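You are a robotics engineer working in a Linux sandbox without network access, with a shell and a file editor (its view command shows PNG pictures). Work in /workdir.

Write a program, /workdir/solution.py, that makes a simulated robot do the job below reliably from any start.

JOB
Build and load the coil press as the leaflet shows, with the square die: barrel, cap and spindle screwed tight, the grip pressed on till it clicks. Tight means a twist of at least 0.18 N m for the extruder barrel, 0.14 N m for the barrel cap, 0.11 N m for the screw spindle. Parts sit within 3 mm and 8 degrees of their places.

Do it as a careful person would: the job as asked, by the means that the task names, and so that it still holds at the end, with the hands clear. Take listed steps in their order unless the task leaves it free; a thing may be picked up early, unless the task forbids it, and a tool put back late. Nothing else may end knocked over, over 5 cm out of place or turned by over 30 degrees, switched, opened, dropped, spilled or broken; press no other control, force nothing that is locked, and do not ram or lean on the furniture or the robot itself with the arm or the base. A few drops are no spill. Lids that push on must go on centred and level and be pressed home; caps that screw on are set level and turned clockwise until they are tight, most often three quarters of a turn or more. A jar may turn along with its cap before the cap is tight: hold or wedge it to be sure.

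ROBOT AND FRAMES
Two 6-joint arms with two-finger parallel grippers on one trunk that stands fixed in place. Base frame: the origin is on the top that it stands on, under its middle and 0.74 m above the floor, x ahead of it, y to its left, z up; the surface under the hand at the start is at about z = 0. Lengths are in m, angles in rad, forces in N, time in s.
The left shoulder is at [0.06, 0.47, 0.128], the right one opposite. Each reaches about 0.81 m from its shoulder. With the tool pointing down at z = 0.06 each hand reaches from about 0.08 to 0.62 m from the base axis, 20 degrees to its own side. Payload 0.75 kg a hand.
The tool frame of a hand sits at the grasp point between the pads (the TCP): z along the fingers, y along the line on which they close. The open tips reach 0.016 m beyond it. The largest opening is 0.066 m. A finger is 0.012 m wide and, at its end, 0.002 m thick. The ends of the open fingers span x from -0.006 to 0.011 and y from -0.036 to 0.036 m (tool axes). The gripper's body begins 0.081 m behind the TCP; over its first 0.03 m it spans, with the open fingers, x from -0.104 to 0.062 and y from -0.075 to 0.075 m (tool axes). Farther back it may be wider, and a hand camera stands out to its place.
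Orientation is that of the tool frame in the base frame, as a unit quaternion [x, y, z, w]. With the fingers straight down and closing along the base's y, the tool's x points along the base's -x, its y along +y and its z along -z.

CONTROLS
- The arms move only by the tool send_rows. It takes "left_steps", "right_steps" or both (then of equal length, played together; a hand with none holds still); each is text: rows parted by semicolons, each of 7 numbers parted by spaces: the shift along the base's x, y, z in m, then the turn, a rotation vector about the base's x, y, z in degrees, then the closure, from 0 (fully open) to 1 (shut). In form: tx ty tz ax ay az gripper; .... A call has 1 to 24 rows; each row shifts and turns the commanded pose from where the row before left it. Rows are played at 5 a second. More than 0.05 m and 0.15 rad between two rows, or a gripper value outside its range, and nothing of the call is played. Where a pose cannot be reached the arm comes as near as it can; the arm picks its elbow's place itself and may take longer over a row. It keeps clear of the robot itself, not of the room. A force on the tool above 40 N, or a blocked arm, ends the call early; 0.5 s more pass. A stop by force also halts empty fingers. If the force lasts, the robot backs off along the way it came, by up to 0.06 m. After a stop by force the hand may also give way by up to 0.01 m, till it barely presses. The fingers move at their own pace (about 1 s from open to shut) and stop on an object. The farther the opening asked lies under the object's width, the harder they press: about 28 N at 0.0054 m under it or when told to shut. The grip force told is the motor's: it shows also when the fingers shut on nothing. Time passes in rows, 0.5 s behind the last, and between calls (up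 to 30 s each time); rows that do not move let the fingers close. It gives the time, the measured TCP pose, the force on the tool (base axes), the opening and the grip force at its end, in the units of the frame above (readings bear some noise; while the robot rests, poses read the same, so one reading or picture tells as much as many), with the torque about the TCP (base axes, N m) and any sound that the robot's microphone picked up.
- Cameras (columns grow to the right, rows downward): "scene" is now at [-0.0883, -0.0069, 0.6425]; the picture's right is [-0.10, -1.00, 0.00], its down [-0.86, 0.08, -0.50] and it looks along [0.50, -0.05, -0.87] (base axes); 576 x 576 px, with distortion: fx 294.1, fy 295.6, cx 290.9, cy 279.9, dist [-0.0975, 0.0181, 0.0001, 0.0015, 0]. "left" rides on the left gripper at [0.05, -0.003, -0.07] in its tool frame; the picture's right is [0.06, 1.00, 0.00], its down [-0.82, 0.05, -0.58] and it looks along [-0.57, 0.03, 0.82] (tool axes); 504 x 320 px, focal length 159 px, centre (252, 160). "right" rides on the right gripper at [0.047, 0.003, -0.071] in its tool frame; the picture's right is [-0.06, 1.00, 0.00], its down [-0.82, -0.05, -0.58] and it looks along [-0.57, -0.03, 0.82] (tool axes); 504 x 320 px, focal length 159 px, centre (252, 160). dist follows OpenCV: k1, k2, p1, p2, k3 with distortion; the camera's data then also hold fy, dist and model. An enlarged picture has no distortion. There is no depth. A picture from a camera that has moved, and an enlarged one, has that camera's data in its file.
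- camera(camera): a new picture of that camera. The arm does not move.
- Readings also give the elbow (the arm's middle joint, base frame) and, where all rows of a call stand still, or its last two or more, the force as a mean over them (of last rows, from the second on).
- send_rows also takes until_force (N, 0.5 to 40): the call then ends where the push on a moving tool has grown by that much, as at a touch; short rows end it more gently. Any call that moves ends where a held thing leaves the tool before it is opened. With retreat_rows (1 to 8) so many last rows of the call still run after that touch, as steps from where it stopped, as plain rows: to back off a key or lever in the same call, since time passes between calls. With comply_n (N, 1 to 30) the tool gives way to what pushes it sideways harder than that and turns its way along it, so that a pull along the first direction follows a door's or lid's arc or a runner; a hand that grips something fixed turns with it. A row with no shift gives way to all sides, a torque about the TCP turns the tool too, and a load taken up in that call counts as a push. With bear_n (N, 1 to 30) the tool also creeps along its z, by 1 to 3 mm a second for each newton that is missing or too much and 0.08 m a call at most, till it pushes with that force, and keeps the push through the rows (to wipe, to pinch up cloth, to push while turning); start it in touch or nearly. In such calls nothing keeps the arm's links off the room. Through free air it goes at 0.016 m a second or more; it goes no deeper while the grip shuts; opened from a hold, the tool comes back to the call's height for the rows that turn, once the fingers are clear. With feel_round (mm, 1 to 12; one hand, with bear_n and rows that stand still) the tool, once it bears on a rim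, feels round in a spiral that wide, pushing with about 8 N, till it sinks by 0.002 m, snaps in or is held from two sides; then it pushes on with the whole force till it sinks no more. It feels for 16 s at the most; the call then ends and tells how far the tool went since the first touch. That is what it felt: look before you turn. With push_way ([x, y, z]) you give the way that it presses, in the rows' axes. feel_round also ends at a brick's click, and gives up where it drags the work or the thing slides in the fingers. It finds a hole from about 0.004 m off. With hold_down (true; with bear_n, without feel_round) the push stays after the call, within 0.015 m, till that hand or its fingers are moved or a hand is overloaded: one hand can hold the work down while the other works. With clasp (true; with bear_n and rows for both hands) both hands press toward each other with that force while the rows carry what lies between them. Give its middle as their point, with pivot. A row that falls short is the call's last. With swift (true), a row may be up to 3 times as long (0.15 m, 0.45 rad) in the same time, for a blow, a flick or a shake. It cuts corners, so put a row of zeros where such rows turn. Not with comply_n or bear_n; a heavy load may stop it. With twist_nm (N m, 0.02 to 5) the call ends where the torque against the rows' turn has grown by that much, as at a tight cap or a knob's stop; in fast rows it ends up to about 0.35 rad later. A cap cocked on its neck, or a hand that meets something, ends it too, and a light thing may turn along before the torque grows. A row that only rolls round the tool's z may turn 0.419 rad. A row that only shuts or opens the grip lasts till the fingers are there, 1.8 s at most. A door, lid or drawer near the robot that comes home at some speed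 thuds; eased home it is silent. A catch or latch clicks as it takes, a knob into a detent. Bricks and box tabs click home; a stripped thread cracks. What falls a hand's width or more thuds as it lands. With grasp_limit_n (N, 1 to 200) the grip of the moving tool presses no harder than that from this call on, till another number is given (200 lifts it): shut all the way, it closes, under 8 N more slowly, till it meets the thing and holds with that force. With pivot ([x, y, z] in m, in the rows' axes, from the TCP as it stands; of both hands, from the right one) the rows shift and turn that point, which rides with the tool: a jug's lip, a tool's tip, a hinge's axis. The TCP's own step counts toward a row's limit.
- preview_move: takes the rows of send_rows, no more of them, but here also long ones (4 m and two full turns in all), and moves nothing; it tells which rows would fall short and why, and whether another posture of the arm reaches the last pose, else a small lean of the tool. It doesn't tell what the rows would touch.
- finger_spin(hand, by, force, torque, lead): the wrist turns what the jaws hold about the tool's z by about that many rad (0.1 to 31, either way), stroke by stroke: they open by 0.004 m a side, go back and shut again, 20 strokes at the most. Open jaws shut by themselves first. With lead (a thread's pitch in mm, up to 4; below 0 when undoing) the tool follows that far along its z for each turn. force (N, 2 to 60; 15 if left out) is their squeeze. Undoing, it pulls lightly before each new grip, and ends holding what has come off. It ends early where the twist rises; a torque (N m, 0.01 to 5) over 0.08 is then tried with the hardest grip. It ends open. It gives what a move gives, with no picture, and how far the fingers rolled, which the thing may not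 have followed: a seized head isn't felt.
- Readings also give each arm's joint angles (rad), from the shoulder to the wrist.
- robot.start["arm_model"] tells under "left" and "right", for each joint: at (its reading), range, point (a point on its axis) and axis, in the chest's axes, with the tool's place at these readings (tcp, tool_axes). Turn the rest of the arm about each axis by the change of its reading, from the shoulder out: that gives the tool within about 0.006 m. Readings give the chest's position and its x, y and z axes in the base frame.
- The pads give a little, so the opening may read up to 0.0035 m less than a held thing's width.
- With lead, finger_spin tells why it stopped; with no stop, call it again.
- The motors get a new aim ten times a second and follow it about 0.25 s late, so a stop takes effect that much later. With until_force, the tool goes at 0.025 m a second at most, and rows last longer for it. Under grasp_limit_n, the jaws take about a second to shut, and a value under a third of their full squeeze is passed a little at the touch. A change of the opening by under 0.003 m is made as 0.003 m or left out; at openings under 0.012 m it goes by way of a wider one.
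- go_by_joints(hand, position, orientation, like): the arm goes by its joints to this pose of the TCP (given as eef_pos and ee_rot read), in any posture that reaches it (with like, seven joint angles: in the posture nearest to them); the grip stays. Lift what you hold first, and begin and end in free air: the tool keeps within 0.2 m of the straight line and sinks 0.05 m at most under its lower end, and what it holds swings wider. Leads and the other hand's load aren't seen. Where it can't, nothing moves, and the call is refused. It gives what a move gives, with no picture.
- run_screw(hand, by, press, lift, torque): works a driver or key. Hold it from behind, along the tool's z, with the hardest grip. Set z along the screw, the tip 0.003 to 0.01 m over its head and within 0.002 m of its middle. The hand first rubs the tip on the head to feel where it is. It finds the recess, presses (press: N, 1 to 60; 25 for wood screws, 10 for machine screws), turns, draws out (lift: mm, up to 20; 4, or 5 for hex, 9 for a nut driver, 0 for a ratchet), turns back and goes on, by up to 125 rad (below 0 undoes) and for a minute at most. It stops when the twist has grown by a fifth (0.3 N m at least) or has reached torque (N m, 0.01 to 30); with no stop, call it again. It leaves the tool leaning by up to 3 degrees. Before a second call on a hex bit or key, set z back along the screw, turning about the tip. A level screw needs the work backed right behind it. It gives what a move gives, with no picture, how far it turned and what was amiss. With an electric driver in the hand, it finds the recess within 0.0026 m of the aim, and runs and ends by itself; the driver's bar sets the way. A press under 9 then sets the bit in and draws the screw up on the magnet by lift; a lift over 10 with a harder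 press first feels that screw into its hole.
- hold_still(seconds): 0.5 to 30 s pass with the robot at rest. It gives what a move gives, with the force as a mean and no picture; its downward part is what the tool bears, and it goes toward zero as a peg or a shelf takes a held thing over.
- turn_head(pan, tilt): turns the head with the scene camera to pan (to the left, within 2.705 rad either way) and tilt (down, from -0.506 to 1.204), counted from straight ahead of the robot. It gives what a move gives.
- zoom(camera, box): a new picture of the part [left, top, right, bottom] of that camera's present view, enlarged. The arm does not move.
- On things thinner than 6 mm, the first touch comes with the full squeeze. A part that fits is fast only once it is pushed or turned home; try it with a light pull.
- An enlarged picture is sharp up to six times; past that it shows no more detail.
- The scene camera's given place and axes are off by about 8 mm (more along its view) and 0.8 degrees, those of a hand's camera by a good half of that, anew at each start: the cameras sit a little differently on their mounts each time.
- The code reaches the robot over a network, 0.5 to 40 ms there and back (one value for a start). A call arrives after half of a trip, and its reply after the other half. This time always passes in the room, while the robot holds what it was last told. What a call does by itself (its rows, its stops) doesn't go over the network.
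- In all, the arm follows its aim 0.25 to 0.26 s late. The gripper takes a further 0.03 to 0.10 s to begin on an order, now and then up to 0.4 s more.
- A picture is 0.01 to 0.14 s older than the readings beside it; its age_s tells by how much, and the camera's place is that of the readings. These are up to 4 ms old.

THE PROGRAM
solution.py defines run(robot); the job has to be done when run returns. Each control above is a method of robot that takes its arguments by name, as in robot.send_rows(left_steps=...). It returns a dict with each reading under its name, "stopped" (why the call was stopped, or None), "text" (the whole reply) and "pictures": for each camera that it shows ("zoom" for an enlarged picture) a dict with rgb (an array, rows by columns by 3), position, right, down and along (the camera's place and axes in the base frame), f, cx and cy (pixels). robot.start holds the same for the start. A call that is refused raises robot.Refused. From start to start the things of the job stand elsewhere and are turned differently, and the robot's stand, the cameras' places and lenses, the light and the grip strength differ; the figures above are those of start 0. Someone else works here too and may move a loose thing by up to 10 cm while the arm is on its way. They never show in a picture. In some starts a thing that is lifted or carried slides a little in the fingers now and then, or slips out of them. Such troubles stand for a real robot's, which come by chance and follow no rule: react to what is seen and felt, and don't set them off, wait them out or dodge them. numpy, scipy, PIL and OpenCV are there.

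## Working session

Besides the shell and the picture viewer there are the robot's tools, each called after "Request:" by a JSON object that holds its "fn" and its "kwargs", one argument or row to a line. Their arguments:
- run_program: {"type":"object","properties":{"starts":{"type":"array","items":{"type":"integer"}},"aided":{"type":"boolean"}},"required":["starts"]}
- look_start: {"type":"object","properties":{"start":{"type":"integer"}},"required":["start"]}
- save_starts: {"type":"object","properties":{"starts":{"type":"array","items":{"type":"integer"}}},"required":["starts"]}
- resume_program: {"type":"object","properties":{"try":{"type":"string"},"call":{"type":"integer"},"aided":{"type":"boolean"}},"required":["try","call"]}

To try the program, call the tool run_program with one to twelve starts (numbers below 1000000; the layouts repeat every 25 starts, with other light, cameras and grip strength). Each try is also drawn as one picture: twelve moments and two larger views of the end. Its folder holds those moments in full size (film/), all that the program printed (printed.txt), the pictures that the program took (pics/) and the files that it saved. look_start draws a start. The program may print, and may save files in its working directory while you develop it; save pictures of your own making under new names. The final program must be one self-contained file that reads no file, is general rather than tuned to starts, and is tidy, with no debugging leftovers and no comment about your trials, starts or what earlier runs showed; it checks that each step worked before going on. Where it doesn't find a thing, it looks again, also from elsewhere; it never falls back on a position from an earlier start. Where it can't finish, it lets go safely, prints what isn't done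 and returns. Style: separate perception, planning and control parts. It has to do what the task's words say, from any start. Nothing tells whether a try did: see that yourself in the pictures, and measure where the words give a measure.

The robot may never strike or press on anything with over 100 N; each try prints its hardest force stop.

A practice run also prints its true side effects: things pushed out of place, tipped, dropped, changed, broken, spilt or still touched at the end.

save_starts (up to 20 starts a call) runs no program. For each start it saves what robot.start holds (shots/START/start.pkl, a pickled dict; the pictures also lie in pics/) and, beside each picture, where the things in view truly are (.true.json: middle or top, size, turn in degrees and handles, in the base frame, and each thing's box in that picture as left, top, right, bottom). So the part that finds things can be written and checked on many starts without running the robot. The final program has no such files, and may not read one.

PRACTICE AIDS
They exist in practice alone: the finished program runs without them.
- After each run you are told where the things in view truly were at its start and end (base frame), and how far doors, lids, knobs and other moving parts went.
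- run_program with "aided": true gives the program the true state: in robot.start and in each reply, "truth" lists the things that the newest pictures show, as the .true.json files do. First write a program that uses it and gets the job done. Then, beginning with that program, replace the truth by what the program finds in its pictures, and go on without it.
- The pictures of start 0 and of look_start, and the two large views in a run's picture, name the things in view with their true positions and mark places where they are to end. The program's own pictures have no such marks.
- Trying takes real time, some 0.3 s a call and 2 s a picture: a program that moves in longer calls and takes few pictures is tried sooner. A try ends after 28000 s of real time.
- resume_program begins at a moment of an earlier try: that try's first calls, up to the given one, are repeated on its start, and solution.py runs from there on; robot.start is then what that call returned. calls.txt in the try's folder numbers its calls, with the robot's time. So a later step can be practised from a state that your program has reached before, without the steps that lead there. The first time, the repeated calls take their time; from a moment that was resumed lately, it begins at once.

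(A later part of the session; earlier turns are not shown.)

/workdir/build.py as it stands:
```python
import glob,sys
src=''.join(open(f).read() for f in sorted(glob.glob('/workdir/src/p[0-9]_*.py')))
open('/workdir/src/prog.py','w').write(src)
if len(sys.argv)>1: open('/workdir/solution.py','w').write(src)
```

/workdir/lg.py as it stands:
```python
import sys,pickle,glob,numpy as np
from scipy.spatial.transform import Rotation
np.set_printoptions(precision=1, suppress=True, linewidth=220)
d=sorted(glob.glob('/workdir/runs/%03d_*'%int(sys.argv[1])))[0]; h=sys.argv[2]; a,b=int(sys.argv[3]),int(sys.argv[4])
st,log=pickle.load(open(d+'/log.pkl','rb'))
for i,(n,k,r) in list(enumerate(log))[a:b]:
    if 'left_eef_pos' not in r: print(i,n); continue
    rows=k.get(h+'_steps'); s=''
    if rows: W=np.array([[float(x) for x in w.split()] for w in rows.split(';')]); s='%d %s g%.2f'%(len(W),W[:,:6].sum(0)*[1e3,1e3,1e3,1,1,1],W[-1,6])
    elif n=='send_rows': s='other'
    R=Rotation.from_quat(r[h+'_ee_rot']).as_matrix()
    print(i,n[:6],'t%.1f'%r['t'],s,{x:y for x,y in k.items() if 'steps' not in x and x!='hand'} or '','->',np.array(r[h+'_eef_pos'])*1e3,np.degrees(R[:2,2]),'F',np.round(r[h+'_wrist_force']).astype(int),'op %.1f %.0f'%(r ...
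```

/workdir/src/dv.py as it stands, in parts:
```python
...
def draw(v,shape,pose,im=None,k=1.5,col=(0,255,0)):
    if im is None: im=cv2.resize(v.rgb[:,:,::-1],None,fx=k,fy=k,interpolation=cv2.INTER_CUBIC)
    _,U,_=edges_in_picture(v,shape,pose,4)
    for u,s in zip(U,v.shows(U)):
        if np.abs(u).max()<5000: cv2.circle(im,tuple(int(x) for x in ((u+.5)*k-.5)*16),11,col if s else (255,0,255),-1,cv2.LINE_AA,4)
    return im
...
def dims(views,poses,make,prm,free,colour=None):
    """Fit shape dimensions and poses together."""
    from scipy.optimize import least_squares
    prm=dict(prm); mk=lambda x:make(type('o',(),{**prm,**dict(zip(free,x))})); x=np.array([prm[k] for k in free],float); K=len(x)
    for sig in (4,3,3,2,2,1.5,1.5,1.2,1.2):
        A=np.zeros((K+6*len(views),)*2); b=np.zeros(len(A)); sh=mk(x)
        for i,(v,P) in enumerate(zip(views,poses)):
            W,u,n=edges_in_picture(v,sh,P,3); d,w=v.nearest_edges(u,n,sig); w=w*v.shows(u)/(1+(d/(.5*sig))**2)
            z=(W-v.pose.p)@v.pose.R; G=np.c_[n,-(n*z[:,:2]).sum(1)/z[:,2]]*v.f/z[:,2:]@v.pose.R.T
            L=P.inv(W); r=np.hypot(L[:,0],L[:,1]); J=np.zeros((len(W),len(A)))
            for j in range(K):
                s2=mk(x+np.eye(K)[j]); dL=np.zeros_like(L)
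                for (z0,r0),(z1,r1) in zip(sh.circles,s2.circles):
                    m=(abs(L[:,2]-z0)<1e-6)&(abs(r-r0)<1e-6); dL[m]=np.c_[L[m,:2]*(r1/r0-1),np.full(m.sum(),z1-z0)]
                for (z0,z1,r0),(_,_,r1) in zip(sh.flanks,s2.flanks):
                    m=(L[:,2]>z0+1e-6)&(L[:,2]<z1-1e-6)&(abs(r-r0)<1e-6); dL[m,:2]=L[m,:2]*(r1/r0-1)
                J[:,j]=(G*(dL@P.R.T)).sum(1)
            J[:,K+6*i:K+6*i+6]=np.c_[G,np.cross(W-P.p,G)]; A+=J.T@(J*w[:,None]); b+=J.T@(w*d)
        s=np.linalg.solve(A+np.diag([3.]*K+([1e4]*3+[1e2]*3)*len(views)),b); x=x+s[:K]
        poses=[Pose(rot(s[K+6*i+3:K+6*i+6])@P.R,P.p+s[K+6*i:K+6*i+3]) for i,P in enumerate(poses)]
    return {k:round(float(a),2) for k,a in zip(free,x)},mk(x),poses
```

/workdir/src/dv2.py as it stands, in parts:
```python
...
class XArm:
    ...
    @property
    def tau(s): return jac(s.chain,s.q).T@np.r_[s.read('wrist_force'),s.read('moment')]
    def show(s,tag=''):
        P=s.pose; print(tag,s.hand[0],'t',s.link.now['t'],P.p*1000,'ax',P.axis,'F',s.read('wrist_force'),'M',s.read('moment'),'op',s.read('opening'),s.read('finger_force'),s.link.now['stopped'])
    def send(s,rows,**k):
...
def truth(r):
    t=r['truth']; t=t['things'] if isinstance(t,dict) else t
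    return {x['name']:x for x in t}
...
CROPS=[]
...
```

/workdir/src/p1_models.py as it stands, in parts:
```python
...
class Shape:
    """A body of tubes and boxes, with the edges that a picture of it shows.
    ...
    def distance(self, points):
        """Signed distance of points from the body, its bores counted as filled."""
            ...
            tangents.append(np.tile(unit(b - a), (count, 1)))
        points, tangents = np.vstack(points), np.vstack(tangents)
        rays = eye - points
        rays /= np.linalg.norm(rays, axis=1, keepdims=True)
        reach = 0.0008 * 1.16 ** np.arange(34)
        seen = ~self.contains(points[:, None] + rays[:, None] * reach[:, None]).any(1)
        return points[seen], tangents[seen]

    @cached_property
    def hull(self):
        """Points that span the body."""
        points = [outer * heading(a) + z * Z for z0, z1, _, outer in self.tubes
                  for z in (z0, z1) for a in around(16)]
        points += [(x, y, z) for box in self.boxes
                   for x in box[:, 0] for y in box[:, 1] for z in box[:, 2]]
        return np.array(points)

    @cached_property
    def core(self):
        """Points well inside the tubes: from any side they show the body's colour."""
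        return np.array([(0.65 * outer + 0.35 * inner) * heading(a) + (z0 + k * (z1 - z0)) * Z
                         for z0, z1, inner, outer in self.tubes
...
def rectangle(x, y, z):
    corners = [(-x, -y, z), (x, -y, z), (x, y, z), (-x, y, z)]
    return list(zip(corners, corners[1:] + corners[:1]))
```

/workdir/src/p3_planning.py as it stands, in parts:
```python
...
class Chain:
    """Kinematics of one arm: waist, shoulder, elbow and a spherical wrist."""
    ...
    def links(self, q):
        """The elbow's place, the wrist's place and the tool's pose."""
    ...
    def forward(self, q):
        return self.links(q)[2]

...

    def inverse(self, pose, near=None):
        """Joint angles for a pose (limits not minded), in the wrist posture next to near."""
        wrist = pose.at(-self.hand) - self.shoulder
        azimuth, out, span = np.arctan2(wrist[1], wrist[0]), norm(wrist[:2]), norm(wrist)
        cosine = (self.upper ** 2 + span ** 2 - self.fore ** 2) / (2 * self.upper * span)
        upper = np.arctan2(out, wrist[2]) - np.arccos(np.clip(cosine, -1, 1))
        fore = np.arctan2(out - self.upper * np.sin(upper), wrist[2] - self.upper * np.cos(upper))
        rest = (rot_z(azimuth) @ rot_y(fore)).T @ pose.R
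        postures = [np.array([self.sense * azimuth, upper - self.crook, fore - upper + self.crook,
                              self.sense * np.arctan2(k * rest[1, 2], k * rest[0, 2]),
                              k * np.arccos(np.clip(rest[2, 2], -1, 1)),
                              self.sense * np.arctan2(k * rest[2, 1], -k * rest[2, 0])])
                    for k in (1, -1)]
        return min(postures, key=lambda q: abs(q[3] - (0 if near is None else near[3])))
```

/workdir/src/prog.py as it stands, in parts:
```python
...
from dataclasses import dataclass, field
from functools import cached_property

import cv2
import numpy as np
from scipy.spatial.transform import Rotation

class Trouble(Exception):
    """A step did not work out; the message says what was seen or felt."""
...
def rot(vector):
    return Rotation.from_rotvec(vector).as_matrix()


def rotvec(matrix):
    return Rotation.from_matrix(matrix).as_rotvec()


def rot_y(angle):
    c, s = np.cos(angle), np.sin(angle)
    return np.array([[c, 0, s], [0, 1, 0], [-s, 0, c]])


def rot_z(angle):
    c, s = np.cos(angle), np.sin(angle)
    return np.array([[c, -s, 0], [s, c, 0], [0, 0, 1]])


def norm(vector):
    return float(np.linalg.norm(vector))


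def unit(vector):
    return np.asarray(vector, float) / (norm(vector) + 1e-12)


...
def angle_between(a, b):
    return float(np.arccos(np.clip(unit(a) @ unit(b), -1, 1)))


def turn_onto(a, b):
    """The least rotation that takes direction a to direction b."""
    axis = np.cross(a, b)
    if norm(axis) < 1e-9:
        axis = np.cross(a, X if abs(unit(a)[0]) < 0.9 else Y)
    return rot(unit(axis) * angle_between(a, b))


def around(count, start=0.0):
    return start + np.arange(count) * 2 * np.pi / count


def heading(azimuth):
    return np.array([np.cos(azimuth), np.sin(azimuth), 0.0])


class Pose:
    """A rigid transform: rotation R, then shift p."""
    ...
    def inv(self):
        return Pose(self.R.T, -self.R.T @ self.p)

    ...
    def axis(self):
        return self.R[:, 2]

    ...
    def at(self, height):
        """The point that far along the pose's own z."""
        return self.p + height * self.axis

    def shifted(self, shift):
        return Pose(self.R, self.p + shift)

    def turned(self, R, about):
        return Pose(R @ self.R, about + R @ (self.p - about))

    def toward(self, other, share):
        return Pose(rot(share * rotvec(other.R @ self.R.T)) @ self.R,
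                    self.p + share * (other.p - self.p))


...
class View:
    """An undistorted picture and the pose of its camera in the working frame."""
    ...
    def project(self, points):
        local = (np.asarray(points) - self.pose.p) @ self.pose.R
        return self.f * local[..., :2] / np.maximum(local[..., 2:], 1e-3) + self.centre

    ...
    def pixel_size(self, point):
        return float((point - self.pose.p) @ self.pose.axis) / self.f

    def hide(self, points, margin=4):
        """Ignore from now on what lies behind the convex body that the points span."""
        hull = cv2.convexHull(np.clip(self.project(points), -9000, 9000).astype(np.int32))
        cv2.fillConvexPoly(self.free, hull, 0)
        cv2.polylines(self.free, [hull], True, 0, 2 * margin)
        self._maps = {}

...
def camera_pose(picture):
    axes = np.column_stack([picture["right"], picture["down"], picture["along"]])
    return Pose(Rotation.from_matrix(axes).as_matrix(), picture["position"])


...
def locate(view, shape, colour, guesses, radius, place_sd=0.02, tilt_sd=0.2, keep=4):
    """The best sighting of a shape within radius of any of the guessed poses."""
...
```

```bash
cd /workdir
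cat >> src/p1_models.py <<'E'


def block(x, y, z):
    """An upright box with its origin in the middle of its foot."""
    posts = [((a, b, 0), (a, b, z)) for a in (-x, x) for b in (-y, y)]
    return Shape(boxes=[((-x, -y, 0), (x, y, z))],
                 lines=rectangle(x, y, 0) + rectangle(x, y, z) + posts)


def slug(height, chamfer, bands=()):
    low, high, face = chamfer, height - chamfer, 16 - chamfer
    return Shape(tubes=[(0, height, 0, face), (low, high, 0, 16)], flanks=[(low, high, 16)],
                 circles=[(0, face), (height, face)] + [(z, 16) for z in (low, high, *bands)])


@dataclass(frozen=True, eq=False)
class Part:
    name: str
    colour: str
    shape: Shape
    radius: float = 0       # where it is held for building in (m, like the next two)
    hold: float = 0         # height of the finger tips on it then
    seat: float = 0         # height of its lower end over the stand's foot once built in
    squeeze: float = 200    # most that the grip may press, N
    two_way: bool = False   # either end may be the top

    @property
    def height(self):
        return float(self.shape.hull[:, 2].max())


STAND = Part("stand", "brass", Shape(
    tubes=[(41, 50, 11.8, 35), (50, 64.9, 11.8, 21.5), (64.9, 68, 19.1, 21.6)],
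    boxes=[((-75, -55, 0), (75, 55, 13.5)), ((32, -24.5, 0), (46, 24.5, 49)),
           ((-46, -24.5, 0), (-32, 24.5, 49))],
    circles=[(68, 21.57), (68, 19.13), (64.9, 11.84), (64.9, 19.13), (50, 35), (41, 35),
             (50, 21.4)]), 0.0215, 0.055)
RING = Part("sealing ring", "red", Shape(
    tubes=[(0, 4.9, 22.3, 28)], circles=[(4.9, 28), (4.9, 22.3), (0, 28), (0, 22.3)]),
    0.028, 0.0005, 0.050, 4, True)
DIE = Part("square die", "brass", Shape(
    tubes=[(0, 9, 0, 18.5)], circles=[(9, 18.5), (0, 18.5)], lines=rectangle(6, 6, 9)),
    0.0185, 0.0035, 0.065, 200, True)
BARREL = Part("extruder barrel", "steel", Shape(
    tubes=[(0, 21, 22.1, 26.6), (18, 95, 17.3, 21)], flanks=[(0, 21, 26.7), (21, 95, 21)],
    circles=[(0, 26.7), (0, 22.1), (21, 26.7), (21, 21), (95, 21), (95, 17.3)]),
    0.021, 0.075, 0.055)
RED_PLUG = Part("terracotta clay plug", "clay", slug(24, 2), 0.016, 0.014, 0.074, 5, True)
WHITE_PLUG = Part("white clay plug", "white", slug(24, 2), 0.016, 0.014, 0.098, 5, True)
PISTON = Part("extruder piston", "blue", slug(20, 1.5, (8.3, 11.7)), 0.016, 0.012, 0.122, 200, True)
CAP = Part("barrel cap", "brass", Shape(
    tubes=[(0, 21.8, 6.4, 26.2)], flanks=[(0, 21.8, 26.3)],
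    circles=[(21.8, 26.1), (21.8, 6.4), (0, 26.3)]), 0.0263, 0.007, 0.138)
SPINDLE = Part("screw spindle", "steel", Shape(
    tubes=[(0, 46, 0, 4.9), (46, 60.3, 0, 14), (46, 78, 0, 4)],
    circles=[(46, 14), (60.3, 14), (77, 4), (0.5, 3.9)],
    flanks=[(2, 46, 4.9), (46, 60.3, 14), (60.3, 76, 4)]), 0.014, 0.050, 0.142)
GRIP = Part("black hand grip", "black", Shape(
    tubes=[(0, 17, 0, 27.5), (0, 20, 0, 25)], circles=[(20, 24.95), (3, 27.5)],
    flanks=[(3, 17, 27.5)]), 0.0275, 0.007, 0.202)
ORDER = [RING, DIE, BARREL, RED_PLUG, WHITE_PLUG, PISTON, CAP, SPINDLE, GRIP]

# A finger's cross sections in the tool frame: z, lowest and highest x, and the inner and
# outer y beyond half of the opening.
FINGER = np.array([(16, -1.3, 8.6, 0, 1.8), (8, -4, 10.2, 0.7, 5.3), (-2, -7.5, 12.2, 1.7, 9.7),
                   (-15, -12, 14.9, 3, 15.3), (-30, -17, 17, 4.4, 28),
                   (-45, -22.5, 19, 5.8, 42), (-60, -28, 21, 7, 42)]) / 1000
TIP = np.array([0.0035, 0, 0.016])      # midway between the finger tips


def finger_points(opening, side):
    return np.array([(x, side * (opening / 2 + y), z) for z, *across in FINGER
                     for x in across[:2] for y in across[2:]])


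def finger_outline(opening):
    """The edges of both fingers as the hand's camera sees them."""
    corners = np.array([(8.6, 0.03, 15.97), (-1.26, -0.1, 15.58), (-20.65, 5.38, -40),
                        (8.64, 1.6, 15.97), (14.89, 15.31, -15)]) + 500 * opening * Y
    lines = corners[[(0, 1), (1, 2), (3, 4), (0, 3)],]
    return Shape(boxes=[((0, 0, 0), (0.1, 0.1, 0.1))], lines=[*lines, *lines * [1, -1, 1]])
E
python - <<'E'
import re
s=open('/workdir/src/p3_planning.py').read()
i=s.index('    def inverse(')
s=s[:i]+'''    def inverse(self, pose):
        """Joint angles for a pose, or as near to it as the arm stretches."""
        wrist = pose.at(-self.hand) - self.shoulder
        azimuth, out, span = np.arctan2(wrist[1], wrist[0]), norm(wrist[:2]), norm(wrist)
        cosine = (self.upper ** 2 + span ** 2 - self.fore ** 2) / (2 * self.upper * span)
        upper = np.arctan2(out, wrist[2]) - np.arccos(np.clip(cosine, -1, 1))
        fore = np.arctan2(out - self.upper * np.sin(upper), wrist[2] - self.upper * np.cos(upper))
        rest = (rot_z(azimuth) @ rot_y(fore)).T @ pose.R
        return np.array([self.sense * azimuth, upper - self.crook, fore - upper + self.crook,
                         self.sense * np.arctan2(rest[1, 2], rest[0, 2]),
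                         np.arccos(np.clip(rest[2, 2], -1, 1)),
                         self.sense * np.arctan2(rest[2, 1], -rest[2, 0])])

    def strain(self, pose):
        """How awkward a pose is: 0 is easy, infinity is out of range or singular."""
        q, stretch = self.inverse(pose), self.stretch(pose)
        room = np.minimum(q - self.limits[:, 0], self.limits[:, 1] - q).min()
        if not 0.3 < stretch < 0.975 or room < 0.17 or q[4] < 0.2:
            return np.inf
        return (12 * max(stretch - 0.87, 0) + 1.5 * max(0.6 - q[4], 0) + max(0.5 - room, 0)
                + 0.1 * abs(q[3]) + 0.05 * abs(q[5]))

    def facing(self, point, lean=0.0, roll=0.0, swing=0.0):
        """A tool pose: pointing down, leant outward (or swung aside from that), rolled."""
        out = point - self.shoulder
        R = rot_z(np.arctan2(out[1], out[0]) + swing) @ rot_y(np.pi - lean) @ rot_z(roll)
        return Pose(R, point)


def hand_spheres(opening, load=()):
    """The gripper, and the points of what it holds, as rows of x, y, z, radius."""
    body = [(x, y, z) for x in np.linspace(-0.104, 0.062, 8) for y in np.linspace(-0.075, 0.075, 7)
            for z in (-0.081, -0.111) if x > -0.06 or abs(y) < 0.04]
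    points = np.vstack([finger_points(opening, 1), finger_points(opening, -1), body,
                        np.reshape(load, (-1, 3))])
    bulges = [(0.05, 0, -0.07, 0.014), (-0.075, 0, -0.125, 0.035), (0, 0, -0.135, 0.05),
              (0, 0, -0.17, 0.045)]
    return np.vstack([np.column_stack([points, np.zeros(len(points))]), bulges])


def arm_spheres(chain, q, hand):
    elbow, wrist, tool = chain.links(q)
    return np.vstack([np.column_stack([tool(hand[:, :3]), hand[:, 3]]),
                      np.linspace([*wrist, 0.042], [*elbow, 0.048], 9),
                      np.linspace([*elbow, 0.05], [*chain.shoulder, 0.065], 7)[1:-2]])


class World:
    """Where everything stands, as far as it is known."""

    def __init__(self):
        self.places = {}        # pose of each loose or built-in part, and of the fixtures
        self.built = []

    def clearance(self, spheres, ignore=()):
        """The least gap between the spheres and the table or any thing not ignored."""
        points, radii = spheres[:, :3], spheres[:, 3]
        gap = float((points[:, 2] - radii).min())
        for thing, pose in self.places.items():
            if thing not in ignore:
                local = pose.inv(points)
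                low, high = thing.shape.bounds
                near = np.maximum(low - local, local - high).max(1) - radii < min(gap, 0.05)
                if near.any():
                    gap = min(gap, float((thing.shape.distance(local[near]) - radii[near]).min()))
        return gap
'''
open('/workdir/src/p3_planning.py','w').write(s)
s=open('/workdir/src/p1_models.py').read()
s=s.replace('''    @cached_property
    def core(self):''','''    @cached_property
    def bounds(self):
        return self.hull.min(0), self.hull.max(0)

    @cached_property
    def core(self):''')
open('/workdir/src/p1_models.py','w').write(s)
E
cat > src/p4_control.py <<'E'


# ======================================================================================
# Control
# ======================================================================================

FULL_OPENING = 0.066
DROOP = np.array([0, -20.5, -6, 0, 0, 0]) / 1000        # mean of command minus reading
PLAY = np.array([2.2, 16, 7.6, 2.4, 2.8, 3.3]) / 1000   # half of each joint's dead band


class Link:
    """Passes calls to the robot and keeps the newest readings."""

    def __init__(self, robot):
        self.robot, self.now = robot, robot.start

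    def __call__(self, control, **arguments):
        reply = getattr(self.robot, control)(**arguments)
        if "left_eef_pos" in reply:
            self.now = reply
        return reply


class Arm:
    """One arm with its camera. Its poses are corrected for the joints' zero errors."""

    def __init__(self, link, hand):
        self.link, self.hand = link, hand
        self.chain = Chain(link.now, hand)
        self.offsets = np.zeros(6)      # true joint angles minus their readings
        self.slack = np.zeros(6)        # where each command stands in its dead band
        self.closure = 0.0
        self.lens = link.now["pictures"][hand]
        self.mount = self.read_pose.inv @ camera_pose(self.lens)
        self.part, self.held = None, None       # what it holds, and where in the tool frame

    def read(self, name):
        return self.link.now[f"{self.hand}_{name}"]

    @property
    def read_pose(self):
        return Pose(Rotation.from_quat(self.read("ee_rot")).as_matrix(), self.read("eef_pos"))

    @property
    def q(self):
        return self.chain.inverse(self.read_pose) + self.offsets

    @property
    def pose(self):
        return self.chain.forward(self.q)

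    @property
    def opening(self):
        return self.read("opening")

    def spheres(self):
        load = self.held(self.part.shape.hull) if self.part else ()
        return hand_spheres(self.opening, load)

    def send(self, steps, **options):
        """Play rows of shift and turn; returns why they were stopped, if they were."""
        for first in range(0, len(steps), 24):
            rows = [" ".join(f"{v:.6f}" for v in (*step[:3], *np.degrees(step[3:]), self.closure))
                    for step in steps[first:first + 24]]
            reply = self.link("send_rows", **{f"{self.hand}_steps": ";".join(rows)}, **options)
            if reply["stopped"]:
                self.relax()
                return reply["stopped"]
        return None

    def relax(self):
        """Note that the robot has put the command onto the measured pose."""
        self.slack = np.clip(-DROOP, -PLAY, PLAY)

    def follow(self, path, rest=1, **options):
        """Go through joint postures, one a row, taking up the dead bands on the way."""
        start = last = self.q
        slack = self.slack
        aims = [start + slack]
        for q in path:
            moving = np.abs(q - last) > 0.25 * np.sqrt(PLAY * 0.002)
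            slack = np.where(moving, np.sign(q - last) * PLAY, slack)
            last = np.where(moving, q, last)
            aims.append(last + slack)
        poses = [self.chain.forward(aim - self.offsets + DROOP) for aim in aims]
        steps = []
        for a, b in zip(poses, poses[1:]):
            step = np.r_[b.p - a.p, rotvec(b.R @ a.R.T)]
            count = 1 + int(max(norm(step[:3]) / 0.048, norm(step[3:]) / 0.145))
            steps += [step / count] * count
        stopped = self.send(steps + [np.zeros(6)] * rest, **options)
        if not stopped:
            moved = (np.abs(self.q - start) > 0.004) & (np.abs(slack) == PLAY)
            self.slack = np.where(moved, slack, np.clip(aims[-1] - self.q, -PLAY, PLAY))
        return stopped

    def line(self, goal, step=0.012, **options):
        """Go straight to a pose, by about step a row."""
        start = self.pose
        span = max(norm(goal.p - start.p), 0.15 * norm(rotvec(goal.R @ start.R.T)))
        count = 1 + int(span / step)
        path = [self.chain.inverse(start.toward(goal, (i + 1) / count)) for i in range(count)]
        return self.follow(path, **options)

    def settle(self, goal, tolerance=0.001, point=TIP, tries=5):
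        """Go to a pose and correct until a point of the tool frame is where it should be."""
        for _ in range(tries):
            if (norm(goal(point) - self.pose(point)) < tolerance
                    and norm(rotvec(goal.R @ self.pose.R.T)) < 0.008 + 4 * tolerance):
                break
            if stopped := self.line(goal):
                return stopped
        return None

    def travel(self, postures):
        """Go by the joints through some postures, easing in and out."""
        corners = np.array([self.q, *postures])
        marks = np.r_[0, np.cumsum([joint_span(a, b) + 1e-9 for a, b in zip(corners, corners[1:])])]
        share = np.linspace(0, 1, 3 + int(marks[-1] / 0.08))[1:]
        along = marks[-1] * (share - 0.12 * np.sin(2 * np.pi * share))
        return self.follow(np.column_stack([np.interp(along, marks, q) for q in corners.T]))

    def open(self, width=FULL_OPENING):
        self.closure = float(np.clip(1 - width / FULL_OPENING, 0, 1))
        self.send([np.zeros(6)])
        if self.part:
            self.relax()
        self.part = self.held = None

    def shut(self, squeeze):
        self.closure = 1.0
        self.send([np.zeros(6)], grasp_limit_n=squeeze)

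    def look(self, points=None, margin=0.0):
        """A view from the hand, enlarged on some points, with the fingers hidden in it."""
        tool = self.pose
        view = take_view(self.link, self.hand, View(self.lens, tool @ self.mount), points, margin)
        for side in (1, -1):
            view.hide(tool(finger_points(self.opening, side)), 2)
        return view


def joint_span(a, b):
    return float((np.abs(b - a) * [2.2, 2.2, 1.6, 1, 1, 0.8]).max())


def take_view(link, camera, whole, points, margin):
    """A new picture of a camera whose whole view is given, enlarged to show some points."""
    share, centre = 1.0, whole.size / 2
    if points is not None:
        pixels = whole.project(points)
        extent = np.ptp(pixels, axis=0) + 2 * margin / max(whole.pixel_size(points.mean(0)), 1e-4)
        share = np.clip((extent / whole.size).max(), 1 / 5.5, 1)
        centre = (pixels.min(0) + pixels.max(0)) / 2
    half = whole.size * share / 2
    centre = np.clip(centre, half, whole.size - half)
    box = [float(v) for v in (*(centre - half), *(centre + half))]
    return View(link("zoom", camera=camera, box=box)["pictures"]["zoom"], whole.pose)
E
python build.py; cd src; python -c "import prog; print(prog.finger_outline(.066).lines.shape, prog.hand_spheres(.066).shape)"
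```

```text
(8, 2, 3) (156, 4)
```

```bash
cd /workdir; cat >> src/p3_planning.py <<'E'


def joint_span(a, b):
    return float((np.abs(b - a) * [2.2, 2.2, 1.6, 1, 1, 0.8]).max())


class Planner:
    """Finds postures and routes for one arm that keep clear of the world and the other arm."""

    def __init__(self, world, arm, other):
        self.world, self.arm, self.chain = world, arm, arm.chain
        self.other = arm_spheres(other.chain, other.q, other.spheres())
        self.hand = arm.spheres()

    def gap(self, q, hand=None, ignore=()):
        spheres = arm_spheres(self.chain, q, self.hand if hand is None else hand)
        apart = cdist(spheres[:, :3], self.other[:, :3]) - spheres[:, 3:] - self.other[:, 3]
        return min(self.world.clearance(spheres, ignore), float(apart.min()) - 0.01)

    def route(self, goal, margin=0.025):
        """Joint postures that lead to the goal posture, raising the arm where need be."""
        start = self.arm.q
        ends = [(q, min(self.gap(q), margin) - 0.003) for q in (start, goal)]

        def clear(a, b):
            return all(self.gap(q) >= min(margin, *(gap + 0.06 * joint_span(q, end)
                                                    for end, gap in ends))
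                       for q in np.linspace(a, b, 2 + int(joint_span(a, b) / 0.05)))

        def raised(q, by):
            return np.clip(q + by * np.array([0, -1, 0.2, 0, 0.5, 0]), *self.chain.limits.T)

        lifts = sorted(product((0, 0.12, 0.25, 0.45, 0.7), repeat=2), key=sum)
        detours = [[raised(start, a), raised(goal, b)] for a, b in lifts]
        chance = np.random.default_rng(0)
        for a, b in lifts[3:] * 3:
            via = raised((start + goal) / 2, 0.4) + chance.normal(0, 0.3, 6) * [1, 1, 1, 0, 0, 0]
            detours.append([raised(start, a), via, raised(goal, b)])
        for detour in detours:
            corners = [start, *detour, goal]
            if all(clear(a, b) for a, b in zip(corners, corners[1:])):
                return corners[1:]
        raise Trouble(f"the {self.arm.hand} arm has no free way")

    def viewpoints(self, point, distances=(0.085,)):
        """Tool poses from which the hand's camera sees a point well, the easiest first."""
        found = []
        for distance, lean, roll, swing in product(distances, (0, 0.3, 0.6, 0.9),
                                                   np.arange(-3, 4) * 0.85, (0, -0.7, 0.7)):
            if swing and not lean:
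                continue
            tool = self.chain.facing(point, lean, roll, swing) @ Pose(p=(-0.015, 0, -distance))
            cost = self.chain.strain(tool)
            slant = angle_between(point - tool(self.arm.mount.p), -Z)
            if cost < np.inf and slant < 1.05 and self.gap(self.chain.inverse(tool)) > 0.03:
                found.append((cost + 0.6 * max(slant - 0.4, 0) + 0.2 * lean + 3 * distance, tool))
        return [tool for _, tool in sorted(found, key=lambda entry: entry[0])]
E
python - <<'E'
s=open('/workdir/src/p4_control.py').read()
i=s.index('def joint_span'); j=s.index('def take_view')
open('/workdir/src/p4_control.py','w').write(s[:i]+s[j:])
s=open('/workdir/src/p0_head.py').read()
s=s.replace('from functools import cached_property\n','from functools import cached_property\nfrom itertools import product\n').replace('from scipy.spatial.transform','from scipy.optimize import least_squares\nfrom scipy.spatial.distance import cdist\nfrom scipy.spatial.transform')
open('/workdir/src/p0_head.py','w').write(s)
E
cat >> src/p2_vision.py <<'E'


def find_mount(view, opening):
    """The hand camera's true pose in the tool frame, from where it sees the fingers."""
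    guesses = [Pose(p=depth * view.pose.axis) for depth in np.arange(-0.02, 0.021, 0.002)]
    fingers = locate(view, finger_outline(opening), None, guesses, 0.02, 0.006, 0.004, keep=5)
    return fingers.pose.inv @ view.pose, fingers.edges


def fit_offsets(chain, sightings, stand):
    """Joint zero errors that make all sightings of the upright stand agree, and its place.

    A sighting is the joint angles as read and the stand's pose in the tool frame.
    """
    doubt = np.radians([2.5, 1.5, 1.5, 5, 4, 4])

    def misfit(unknown):
        offsets, boss = unknown[:6], unknown[6:]
        seen = [chain.forward(q + offsets) @ pose for q, pose in sightings]
        return np.concatenate([offsets / doubt, (boss - stand.at(0.06)) / [0.008, 0.008, 0.003],
                               *(np.r_[(pose.at(0.06) - boss) / 0.0007, pose.axis[:2] / 0.008]
                                 for pose in seen)])

    fit = least_squares(misfit, np.r_[np.zeros(6), stand.at(0.06)], x_scale=0.01)
    fit = least_squares(misfit, fit.x, x_scale=0.01, loss="soft_l1")
    return fit.x[:6], Pose(stand.R, fit.x[6:] - 0.06 * Z), float(np.median(np.abs(fit.fun[9:])))
E
cat > src/p5_job.py <<'E'


# ======================================================================================
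# The job
# ======================================================================================

def leaning(pose, by, about, count=4):
    """The pose, and the pose tipped to several sides about a point."""
    return [pose] + [pose.turned(rot(by * heading(a)), about) for a in around(count)]


class Workshop:
    """The robot's arms together with what it knows of the table."""

    def __init__(self, robot):
        self.link = Link(robot)
        self.world = World()
        self.arms = [Arm(self.link, "left"), Arm(self.link, "right")]

    def other(self, arm):
        return self.arms[arm is self.arms[0]]

    def planner(self, arm):
        return Planner(self.world, arm, self.other(arm))

    def go(self, arm, tool):
        """Bring the tool to a pose through free air."""
        if stopped := arm.travel(self.planner(arm).route(arm.chain.inverse(tool))):
            raise Trouble(stopped)

    def park(self, arm):
        side = np.sign(arm.chain.shoulder[1])
        self.go(arm, arm.chain.facing(arm.chain.shoulder + [0.24, 0.12 * side, 0.15]))

    def sight(self, arm, part, guesses, radius, **spreads):
        """Look for a part near some guessed poses with a hand's camera."""
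        outline = part.shape.hull[:32 * len(part.shape.tubes)]
        view = arm.look(np.vstack([guess(outline) for guess in guesses]), radius + 0.005)
        if arm.part and arm.part is not part:
            view.hide((arm.pose @ arm.held)(arm.part.shape.hull))
        return locate(view, part.shape, part.colour, guesses, radius, **spreads)

    def calibrate(self, arm):
        """Find the arm's joint zero errors from several views of the stand."""
        stand = self.world.places[STAND]
        choices = self.planner(arm).viewpoints(stand.at(0.06), (0.08, 0.13))
        taken, sightings = [], []
        while choices and len(taken) < 12:
            tool = choices[0] if not taken else max(choices, key=lambda tool: min(
                joint_span(arm.chain.inverse(tool), q) for q in taken) - arm.chain.strain(tool))
            choices.remove(tool)
            taken.append(arm.chain.inverse(tool))
            self.go(arm, tool)
            doubt = (0.07, 0.035, 0.02)[min(len(sightings), 2)]
            seen = self.sight(arm, STAND, leaning(stand, 1.5 * doubt, stand.at(0.06)), doubt)
            if seen.edges < 0.55:
                continue
            sightings.append((arm.q - arm.offsets, arm.pose.inv @ seen.pose))
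            arm.offsets, stand, misfit = fit_offsets(arm.chain, sightings, self.world.places[STAND])
            if len(sightings) >= 7:
                break
        print(arm.hand, len(taken), len(sightings), np.degrees(arm.offsets).round(1), stand.p.round(4), round(misfit, 2))
        self.world.places[STAND] = stand
E
cat > src/dv3.py <<'E'
"""Practice wrappers round prog."""
from dv import *
import prog
from dv2 import truth
LOG=[]; CROPS=[]
_call=Link.__call__
def call(s,control,**k):
    r=_call(s,control,**k); LOG.append((control,k,{a:b for a,b in r.items() if a not in('pictures','truth')})); return r
Link.__call__=call
_locate=prog.locate; NAMES={id(p.shape):p.name for p in vars(prog).values() if isinstance(p,Part)}
def locate2(view,shape,colour,*a,**k):
    s=_locate(view,shape,colour,*a,**k)
    im=draw(view,shape,s.pose,k=320/view.rgb.shape[0]); im=cv2.copyMakeBorder(im,0,0,0,504-im.shape[1],0)
    cv2.putText(im,'%d #%d %s e%.2f c%.2f s%.2f'%(len(CROPS),len(LOG),NAMES.get(id(shape),''),s.edges,s.colour,s.shown),(3,13),0,0.45,(0,255,255),1,cv2.LINE_AA); CROPS.append(im); return s
prog.locate=locate2
def dump(robot):
    pickle.dump(({a:b for a,b in robot.start.items()},LOG),open('log.pkl','wb')); os.makedirs('c',exist_ok=True)
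    for i,im in enumerate(CROPS): cv2.imwrite('c/%03d.jpg'%i,im)
BOARD=Part('board',None,block(340,130,12)); BLOCK=Part('block',None,block(22.5,22.5,28))
LEAF=Part('leaflet',None,Shape(boxes=[((-210,-96+i*16.5,0),(210,-96+(i+1)*16.5+8,27*(i+1))) for i in range(10)]))
MAST=Part('mast',None,Shape(tubes=[(0,700,0,45)]))
def from_truth(w,T):
    def flat(n,z=None):
        t=T[n]; return Pose(rot_z(np.radians(t['yaw'])),[*t['centre'][:2],t['foot_top_z'][0] if z is None else z])
    w.world.places[STAND]=flat('extruder stand'); B=w.world.places[BOARD]=flat('coil press ware board'); w.world.places[BLOCK]=B@Pose(p=[.275,.072,.012])
    w.world.places[LEAF]=flat('coil press leaflet'); w.world.places[MAST]=Pose(p=[0,0,0])
    for p in ORDER:
        t=T[p.name]; w.world.places[p]=Pose(rot_z(np.radians(t['yaw'])),np.array(t['centre'])-Z*p.height/2)
def start(robot,mounts=None):
    w=Workshop(robot)
    for a in w.arms: a.mount,e=find_mount(View(a.lens,a.mount),a.opening)
    from_truth(w,truth(robot.start)); return w
def show(a,tag=''):
    P=a.pose; print(tag,a.hand[0],'t',a.link.now['t'],P.p*1000,np.degrees(P.axis[:2]),'F',a.read('wrist_force'),'M',a.read('moment'),'op',a.opening,a.read('finger_force'),a.link.now['stopped'] or '')
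E
cat > cr.py <<'E'
import sys,glob,cv2,numpy as np
d=sorted(glob.glob('/workdir/runs/%s'%(sys.argv[1] if '_' in sys.argv[1] else '%03d_*'%int(sys.argv[1]))))[0]
F=sorted(glob.glob(d+'/c/*.jpg')); idx=[]
for a in sys.argv[2:]:
    idx+=list(range(len(F)))[slice(*[int(x) if x else None for x in a.split(':')])] if ':' in a else [int(a)]
ims=[cv2.imread(F[i]) for i in idx]; nc=3 if len(ims)<=9 else 4
if nc==4: ims=[cv2.resize(i,None,fx=.75,fy=.75,interpolation=cv2.INTER_AREA) for i in ims]
ims+=[ims[0]*0]*(-len(ims)%nc); cv2.imwrite('/workdir/view/a.png',np.vstack([np.hstack(ims[j:j+nc]) for j in range(0,len(ims),nc)])); print(len(F))
E
python build.py
cat > solution.py <<'E'
import sys; sys.path.insert(0,'/workdir/src')
from dv3 import *
def run(robot):
    try:
        w=start(robot); A,R=w.arms
        w.park(A); w.calibrate(R); w.park(R); w.calibrate(A); w.park(A)
    finally: dump(robot)
E
```

```text
(no output)
```

Request:
{"fn": "run_program", "kwargs": {
  "starts": [8,1,15],
  "aided": true
}}

```text
start 8: the program ran to its end; ended at 147 s after 46 calls; force stops 0; side effects: none; picture: runs/013_start8/film.png
truly, at the start (base frame, m): extruder stand middle [0.17, -0.025, 0.046], turned -90.0 degrees; sealing ring middle [0.21, 0.245, 0.023], turned -90.0 degrees; square die middle [0.12, 0.195, 0.023], turned -90.0 degrees; terracotta clay plug middle [0.236, -0.213, 0.024], turned 29.0 degrees; white clay plug middle [0.13, -0.137, 0.024], turned 170.0 degrees; extruder piston middle [0.034, -0.185, 0.01], turned 180.0 degrees; extruder barrel middle [0.022, 0.281, 0.029], turned 123.0 degrees; barrel cap middle [0.33, -0.169, 0.02], turned 162.0 degrees; screw spindle middle [0.297, -0.283, 0.024], turned -8.0 degrees; black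 hand grip middle [0.194, -0.317, 0.022], turned -40.0 degrees; coil press leaflet middle [0.493, 0.004, 0.133], turned -88.0 degrees; coil press ware board middle [0.19, -0.025, 0.02], turned -90.0 degrees; strap die middle [0.12, 0.125, 0.023], turned -90.0 degrees; round die middle [0.12, 0.265, 0.023], turned -90.0 degrees; blue towel middle [0.377, 0.441, 0.019], its own corners [[0.434, 0.523, 0.001], [0.484, 0.376, 0.002], [0.388, 0.366, 0.029], [0.263, 0.481, 0.001]], 25% lying open; teal t-shirt middle [0.318, -0.515, 0.035], its own corners (two of the hem, then the upper outer ends) [[0.238, -0.509, 0.002], [0.317, -0.489, 0.001], [0.336, -0.613, 0.001], [0.258, -0.441, 0.003]], the middle of its top edge [0.411, -0.567, 0.002], 18% lying open
truly, at the end (base frame, m): extruder stand middle [0.17, -0.025, 0.046], turned -90.0 degrees; sealing ring middle [0.21, 0.245, 0.023], turned -90.0 degrees; square die middle [0.12, 0.195, 0.023], turned -90.0 degrees; terracotta clay plug middle [0.236, -0.213, 0.024], turned 29.0 degrees; white clay plug middle [0.13, -0.137, 0.024], turned 170.0 degrees; extruder piston middle [0.034, -0.185, 0.01], turned 180.0 degrees; extruder barrel middle [0.022, 0.281, 0.029], turned 123.0 degrees; barrel cap middle [0.33, -0.169, 0.02], turned 162.0 degrees; screw spindle middle [0.297, -0.283, 0.024], turned -8.0 degrees; black hand grip middle [0.194, -0.317, 0.022], turned -40.0 degrees; teal t-shirt middle [0.318, -0.515, 0.035], its own corners (two of the hem, then the upper outer ends) [[0.238, -0.509, 0.002], [0.317, -0.489, 0.001], [0.336, -0.613, 0.001], [0.258, -0.441, 0.003]], the middle of its top edge [0.411, -0.567, 0.002], 18% lying open; blue towel middle [0.377, 0.441, 0.019], its own corners [[0.434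, 0.523, 0.001], [0.484, 0.376, 0.002], [0.388, 0.366, 0.029], [0.263, 0.481, 0.001]], 25% lying open; folded teal t-shirt middle [0.155, -0.768, 0.031], turned -89.0 degrees; folded teal t-shirt middle [0.164, -0.763, 0.01], turned -91.0 degrees; round die middle [0.12, 0.265, 0.023], turned -90.0 degrees
right 7 7 [ 0.6 -0.  -0.   0.3 -2.   2.7] [ 0.17 -0.02  0.01] 0.18
left 7 7 [ 1.8  0.   0.6 -7.  -0.2 -0.8] [ 0.17 -0.02  0.01] 0.43

start 1: the program ran to its end; ended at 147 s after 46 calls; force stops 0; side effects: none; picture: runs/013_start1/film.png
truly, at the start (base frame, m): extruder stand middle [0.53, -0.075, 0.046], turned 90.0 degrees; sealing ring middle [0.49, -0.345, 0.023], turned 90.0 degrees; square die middle [0.58, -0.295, 0.023], turned 90.0 degrees; terracotta clay plug middle [0.393, -0.024, 0.024], turned 55.0 degrees; white clay plug middle [0.508, 0.122, 0.024], turned -124.0 degrees; extruder piston middle [0.399, 0.106, 0.022], turned 153.0 degrees; extruder barrel middle [0.399, -0.265, 0.036], turned -172.0 degrees; barrel cap middle [0.667, 0.171, 0.011], turned 81.0 degrees; screw spindle middle [0.618, 0.256, 0.021], turned 129.0 degrees; black hand grip middle [0.49, 0.22, 0.022], turned -23.0 degrees; coil press leaflet middle [0.213, -0.087, 0.133], turned 90.0 degrees; coil press ware board middle [0.51, -0.075, 0.02], turned 90.0 degrees; strap die middle [0.58, -0.225, 0.023], turned 90.0 degrees; round die middle [0.58, -0.365, 0.023], turned 90.0 degrees; teal t-shirt middle [0.382, 0.415, 0.035], its own corners (two of the hem, then the upper outer ends) [[0.462, 0.409, 0.002], [0.383, 0.389, 0.001], [0.364, 0.513, 0.001], [0.442, 0.341, 0.003]], the middle of its top edge [0.289, 0.467, 0.002], 18% lying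 open; blue towel middle [0.322, -0.541, 0.019], its own corners [[0.266, -0.623, 0.001], [0.216, -0.476, 0.002], [0.312, -0.466, 0.029], [0.437, -0.581, 0.001]], 25% lying open
truly, at the end (base frame, m): extruder stand middle [0.53, -0.075, 0.046], turned 90.0 degrees; sealing ring middle [0.49, -0.345, 0.023], turned 90.0 degrees; square die middle [0.58, -0.295, 0.023], turned 90.0 degrees; terracotta clay plug middle [0.393, -0.024, 0.024], turned 55.0 degrees; white clay plug middle [0.508, 0.122, 0.024], turned -124.0 degrees; extruder piston middle [0.399, 0.106, 0.022], turned 153.0 degrees; extruder barrel middle [0.399, -0.265, 0.036], turned -172.0 degrees; barrel cap middle [0.667, 0.171, 0.011], turned 81.0 degrees; screw spindle middle [0.618, 0.256, 0.021], turned 129.0 degrees; black hand grip middle [0.49, 0.22, 0.022], turned -23.0 degrees; blue towel middle [0.322, -0.541, 0.019], its own corners [[0.266, -0.623, 0.001], [0.216, -0.476, 0.002], [0.312, -0.466, 0.029], [0.437, -0.581, 0.001]], 25% lying open; teal t-shirt middle [0.382, 0.415, 0.035], its own corners (two of the hem, then the upper outer ends) [[0.462, 0.409, 0.002], [0.383, 0.389, 0.001], [0.364, 0.513, 0.001], [0.442, 0.341, 0.003]], the middle of its top edge [0.289, 0.467, 0.002], 18% lying open; folded teal t-shirt middle [0.546, 0.668, 0.031], turned 91.0 degrees; folded teal t-shirt middle [0.537, 0.663, 0.01], turned 89.0 degrees; round die middle [0.58, -0.365, 0.023], turned 90.0 degrees
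right 7 7 [-0.5 -0.5  0.8  0.4  1.3  1.8] [ 0.52 -0.08  0.01] 0.66
left 7 7 [ 0.6  0.1 -0.1  0.8 -2.  -0.3] [ 0.53 -0.08  0.01] 0.31

start 15: the program crashed; ended at 10 s after 2 calls; force stops 0; side effects: none; picture: runs/013_start15/film.png
truly, at the start (base frame, m): extruder stand middle [0.601, 0.149, 0.045], turned -8.0 degrees; sealing ring middle [0.485, -0.344, 0.023], turned 89.0 degrees; square die middle [0.576, -0.295, 0.023], turned 89.0 degrees; terracotta clay plug middle [0.352, 0.06, 0.016], turned 85.0 degrees; white clay plug middle [0.639, 0.034, 0.024], turned 112.0 degrees; extruder piston middle [0.438, 0.0, 0.022], turned 28.0 degrees; extruder barrel middle [0.403, -0.245, 0.037], turned -139.0 degrees; barrel cap middle [0.439, 0.123, 0.023], turned 2.0 degrees; screw spindle middle [0.407, 0.18, 0.024], turned -118.0 degrees; black hand grip middle [0.572, 0.278, 0.018], turned 115.0 degrees; coil press leaflet middle [0.223, -0.082, 0.133], turned 88.0 degrees; coil press ware board middle [0.509, -0.074, 0.02], turned 89.0 degrees; strap die middle [0.577, -0.225, 0.023], turned 89.0 degrees; teal t-shirt middle [0.382, 0.415, 0.035], its own corners (two of the hem, then the upper outer ends) [[0.462, 0.409, 0.002], [0.383, 0.389, 0.001], [0.364, 0.513, 0.001], [0.442, 0.341, 0.003]], the middle of its top edge [0.289, 0.467, 0.002], 18% lying open; round die middle [0.575, -0.365, 0.023], turned 89.0 degrees
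truly, at the end (base frame, m): extruder stand middle [0.601, 0.149, 0.045], turned -8.0 degrees; sealing ring middle [0.485, -0.344, 0.023], turned 89.0 degrees; square die middle [0.576, -0.295, 0.023], turned 89.0 degrees; terracotta clay plug middle [0.352, 0.06, 0.016], turned 85.0 degrees; white clay plug middle [0.639, 0.034, 0.024], turned 112.0 degrees; extruder piston middle [0.438, 0.0, 0.022], turned 28.0 degrees; extruder barrel middle [0.403, -0.245, 0.037], turned -139.0 degrees; barrel cap middle [0.439, 0.123, 0.023], turned 2.0 degrees; screw spindle middle [0.407, 0.18, 0.024], turned -118.0 degrees; black hand grip middle [0.572, 0.278, 0.018], turned 115.0 degrees; coil press leaflet middle [0.223, -0.082, 0.133], turned 88.0 degrees; coil press ware board middle [0.509, -0.074, 0.02], turned 89.0 degrees; teal t-shirt middle [0.382, 0.415, 0.035], its own corners (two of the hem, then the upper outer ends) [[0.462, 0.409, 0.002], [0.383, 0.389, 0.001], [0.364, 0.513, 0.001], [0.442, 0.341, 0.003]], the middle of its top edge [0.289, 0.467, 0.002], 18% lying open; strap die middle [0.577, -0.225, 0.023], turned 89.0 degrees; folded teal t-shirt middle [0.546, 0.668, 0.031], turned 91.0 degrees; folded teal t-shirt middle [0.537, 0.663, 0.01], turned 89.0 degrees
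Traceback (most recent call last):
  File "solution.py", line 6, in run
    w.park(A); w.calibrate(R); w.park(R); w.calibrate(A); w.park(A)
               ~~~~~~~~~~~^^^
  File "/workdir/src/prog.py", line 925, in calibrate
    print(arm.hand, len(taken), len(sightings), np.degrees(arm.offsets).round(1), stand.p.round(4), round(misfit, 2))
                                                                                                          ^^^^^^
UnboundLocalError: cannot access local variable 'misfit' where it is not associated with a value
```

```bash
cd /workdir; cat >> src/dv3.py <<'E'
def guesses(c,part,lying,yaw=0):
    h=part.height
    if lying: return [Pose(turn_onto(Z,heading(a)+Z*e),c-unit(heading(a)+Z*e)*h/2) for a in around(24) for e in (-.12,.12)]
    return [Pose(turn_onto(Z,a)@rot_z(yaw),c-unit(a)*h/2) for a in [Z]+[Z+.45*heading(a) for a in around(8)]]
def axial(pose,z,R0):
    R=turn_onto(R0[:,2],-pose.axis)@R0
    return Pose(R,pose.at(z)-R@TIP)
def pick_axial(w,a,part,roll=0,flat=True):
    p=w.world.places[part]; c=p.at(part.height/2); w.go(a,w.planner(a).viewpoints(c)[0]); a.open()
    p=w.sight(a,part,guesses(c,part,False,p.yaw),.025).pose
    if flat: p=Pose(rot_z(p.yaw),p.at(part.height)-Z*part.height)
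    G=axial(p,part.hold,a.chain.facing(c,0,roll).R); U=G.shifted(-G.axis*(part.height-part.hold+.012)); w.go(a,U); a.settle(U,.002)
    p=w.sight(a,part,[p],.006,tilt_sd=.01 if flat else .2).pose; G=axial(p,part.hold,G.R); a.settle(G,.0008); print(part.name,'off',G.inv(a.pose(TIP))*1000-TIP*1000,p.p*1000)
    a.shut(part.squeeze); show(a,'shut'); a.held=a.pose.inv@p; a.part=part; del w.world.places[part]
    a.line(a.pose.shifted(Z*.04)); inhand(w,a)
def inhand(w,a):
    s=w.sight(a,a.part,[a.pose@a.held],.004); h2=a.pose.inv@s.pose; print('held',a.held.p*1000,a.held.axis,h2.p*1000,h2.axis,a.opening,round(s.edges,2)); a.held=h2
def align(a,goal,keep_yaw=False,R0=None):
    part=(a.pose if R0 is None else Pose(R0))@a.held
    R=goal.R@part.R.T if keep_yaw else turn_onto(part.axis,goal.axis)
    return Pose(R@part.R,goal.p)@a.held.inv
def peek(w,a,rim,target=STAND,back=.04):
    S=w.world.places[STAND]; G=align(a,S@Pose(p=[0,0,rim+.02]),R0=a.chain.facing(S.p).R); G=G.shifted(-G.R[:,0]*back); w.go(a,G)
    Pp=w.world.places[target]; s=w.sight(a,target,[Pp],.008,tilt_sd=.005); print('peek',(s.pose.p-Pp.p)*1000,s.pose.axis,round(s.edges,2))
    top=target.height; return Pose(S.R,s.pose.at(top)-Z*((Pp.p-S.p)[2]+top))
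def lower(w,a,S,rim,to,yaw=False):
    if yaw: S=S@Pose(rot_z(round(((a.pose@a.held).yaw-S.yaw)/(np.pi/2))*np.pi/2))
    G=align(a,S@Pose(p=[0,0,rim]),yaw); a.settle(G.shifted(Z*.018),.002); a.settle(G.shifted(Z*.004),.0005,a.held.p); print('off',(a.pose(a.held.p)-G(a.held.p))*1000)
    G2=G.shifted(Z*(to-rim)); a.line(G2,.002); show(a,'down'); print('off',(a.pose(a.held.p)-G2(a.held.p))*1000)
def leave(w,a,S,up=.03):
    part=a.part; p=a.pose@a.held; a.open(min(a.opening+.014,.066)); a.line(a.pose.shifted(Z*up)); a.open()
    s=w.sight(a,part,[Pose(p.R,S.at(part.seat))],.006); r=S.inv@s.pose; print('rel',r.p*1000,r.axis,np.degrees(r.yaw).round(1),round(s.edges,2)); w.world.places[part]=s.pose
E
cat > solution.py <<'E'
import sys; sys.path.insert(0,'/workdir/src')
from dv3 import *
def run(robot):
    try:
        w=start(robot); A,R=w.arms
        A.offsets=np.radians([1.8,0,.6,-7,-.2,-.8]); R.offsets=np.radians([.6,0,0,.3,-2,2.7])
        w.park(R); a=A
        for part in (RING,DIE):
            pick_axial(w,a,part); S=peek(w,a,.068); w.world.places[STAND]=S; lower(w,a,S,.068,part.seat,part is DIE); inhand(w,a); leave(w,a,S)
    finally: dump(robot)
E
```

```text
(no output)
```

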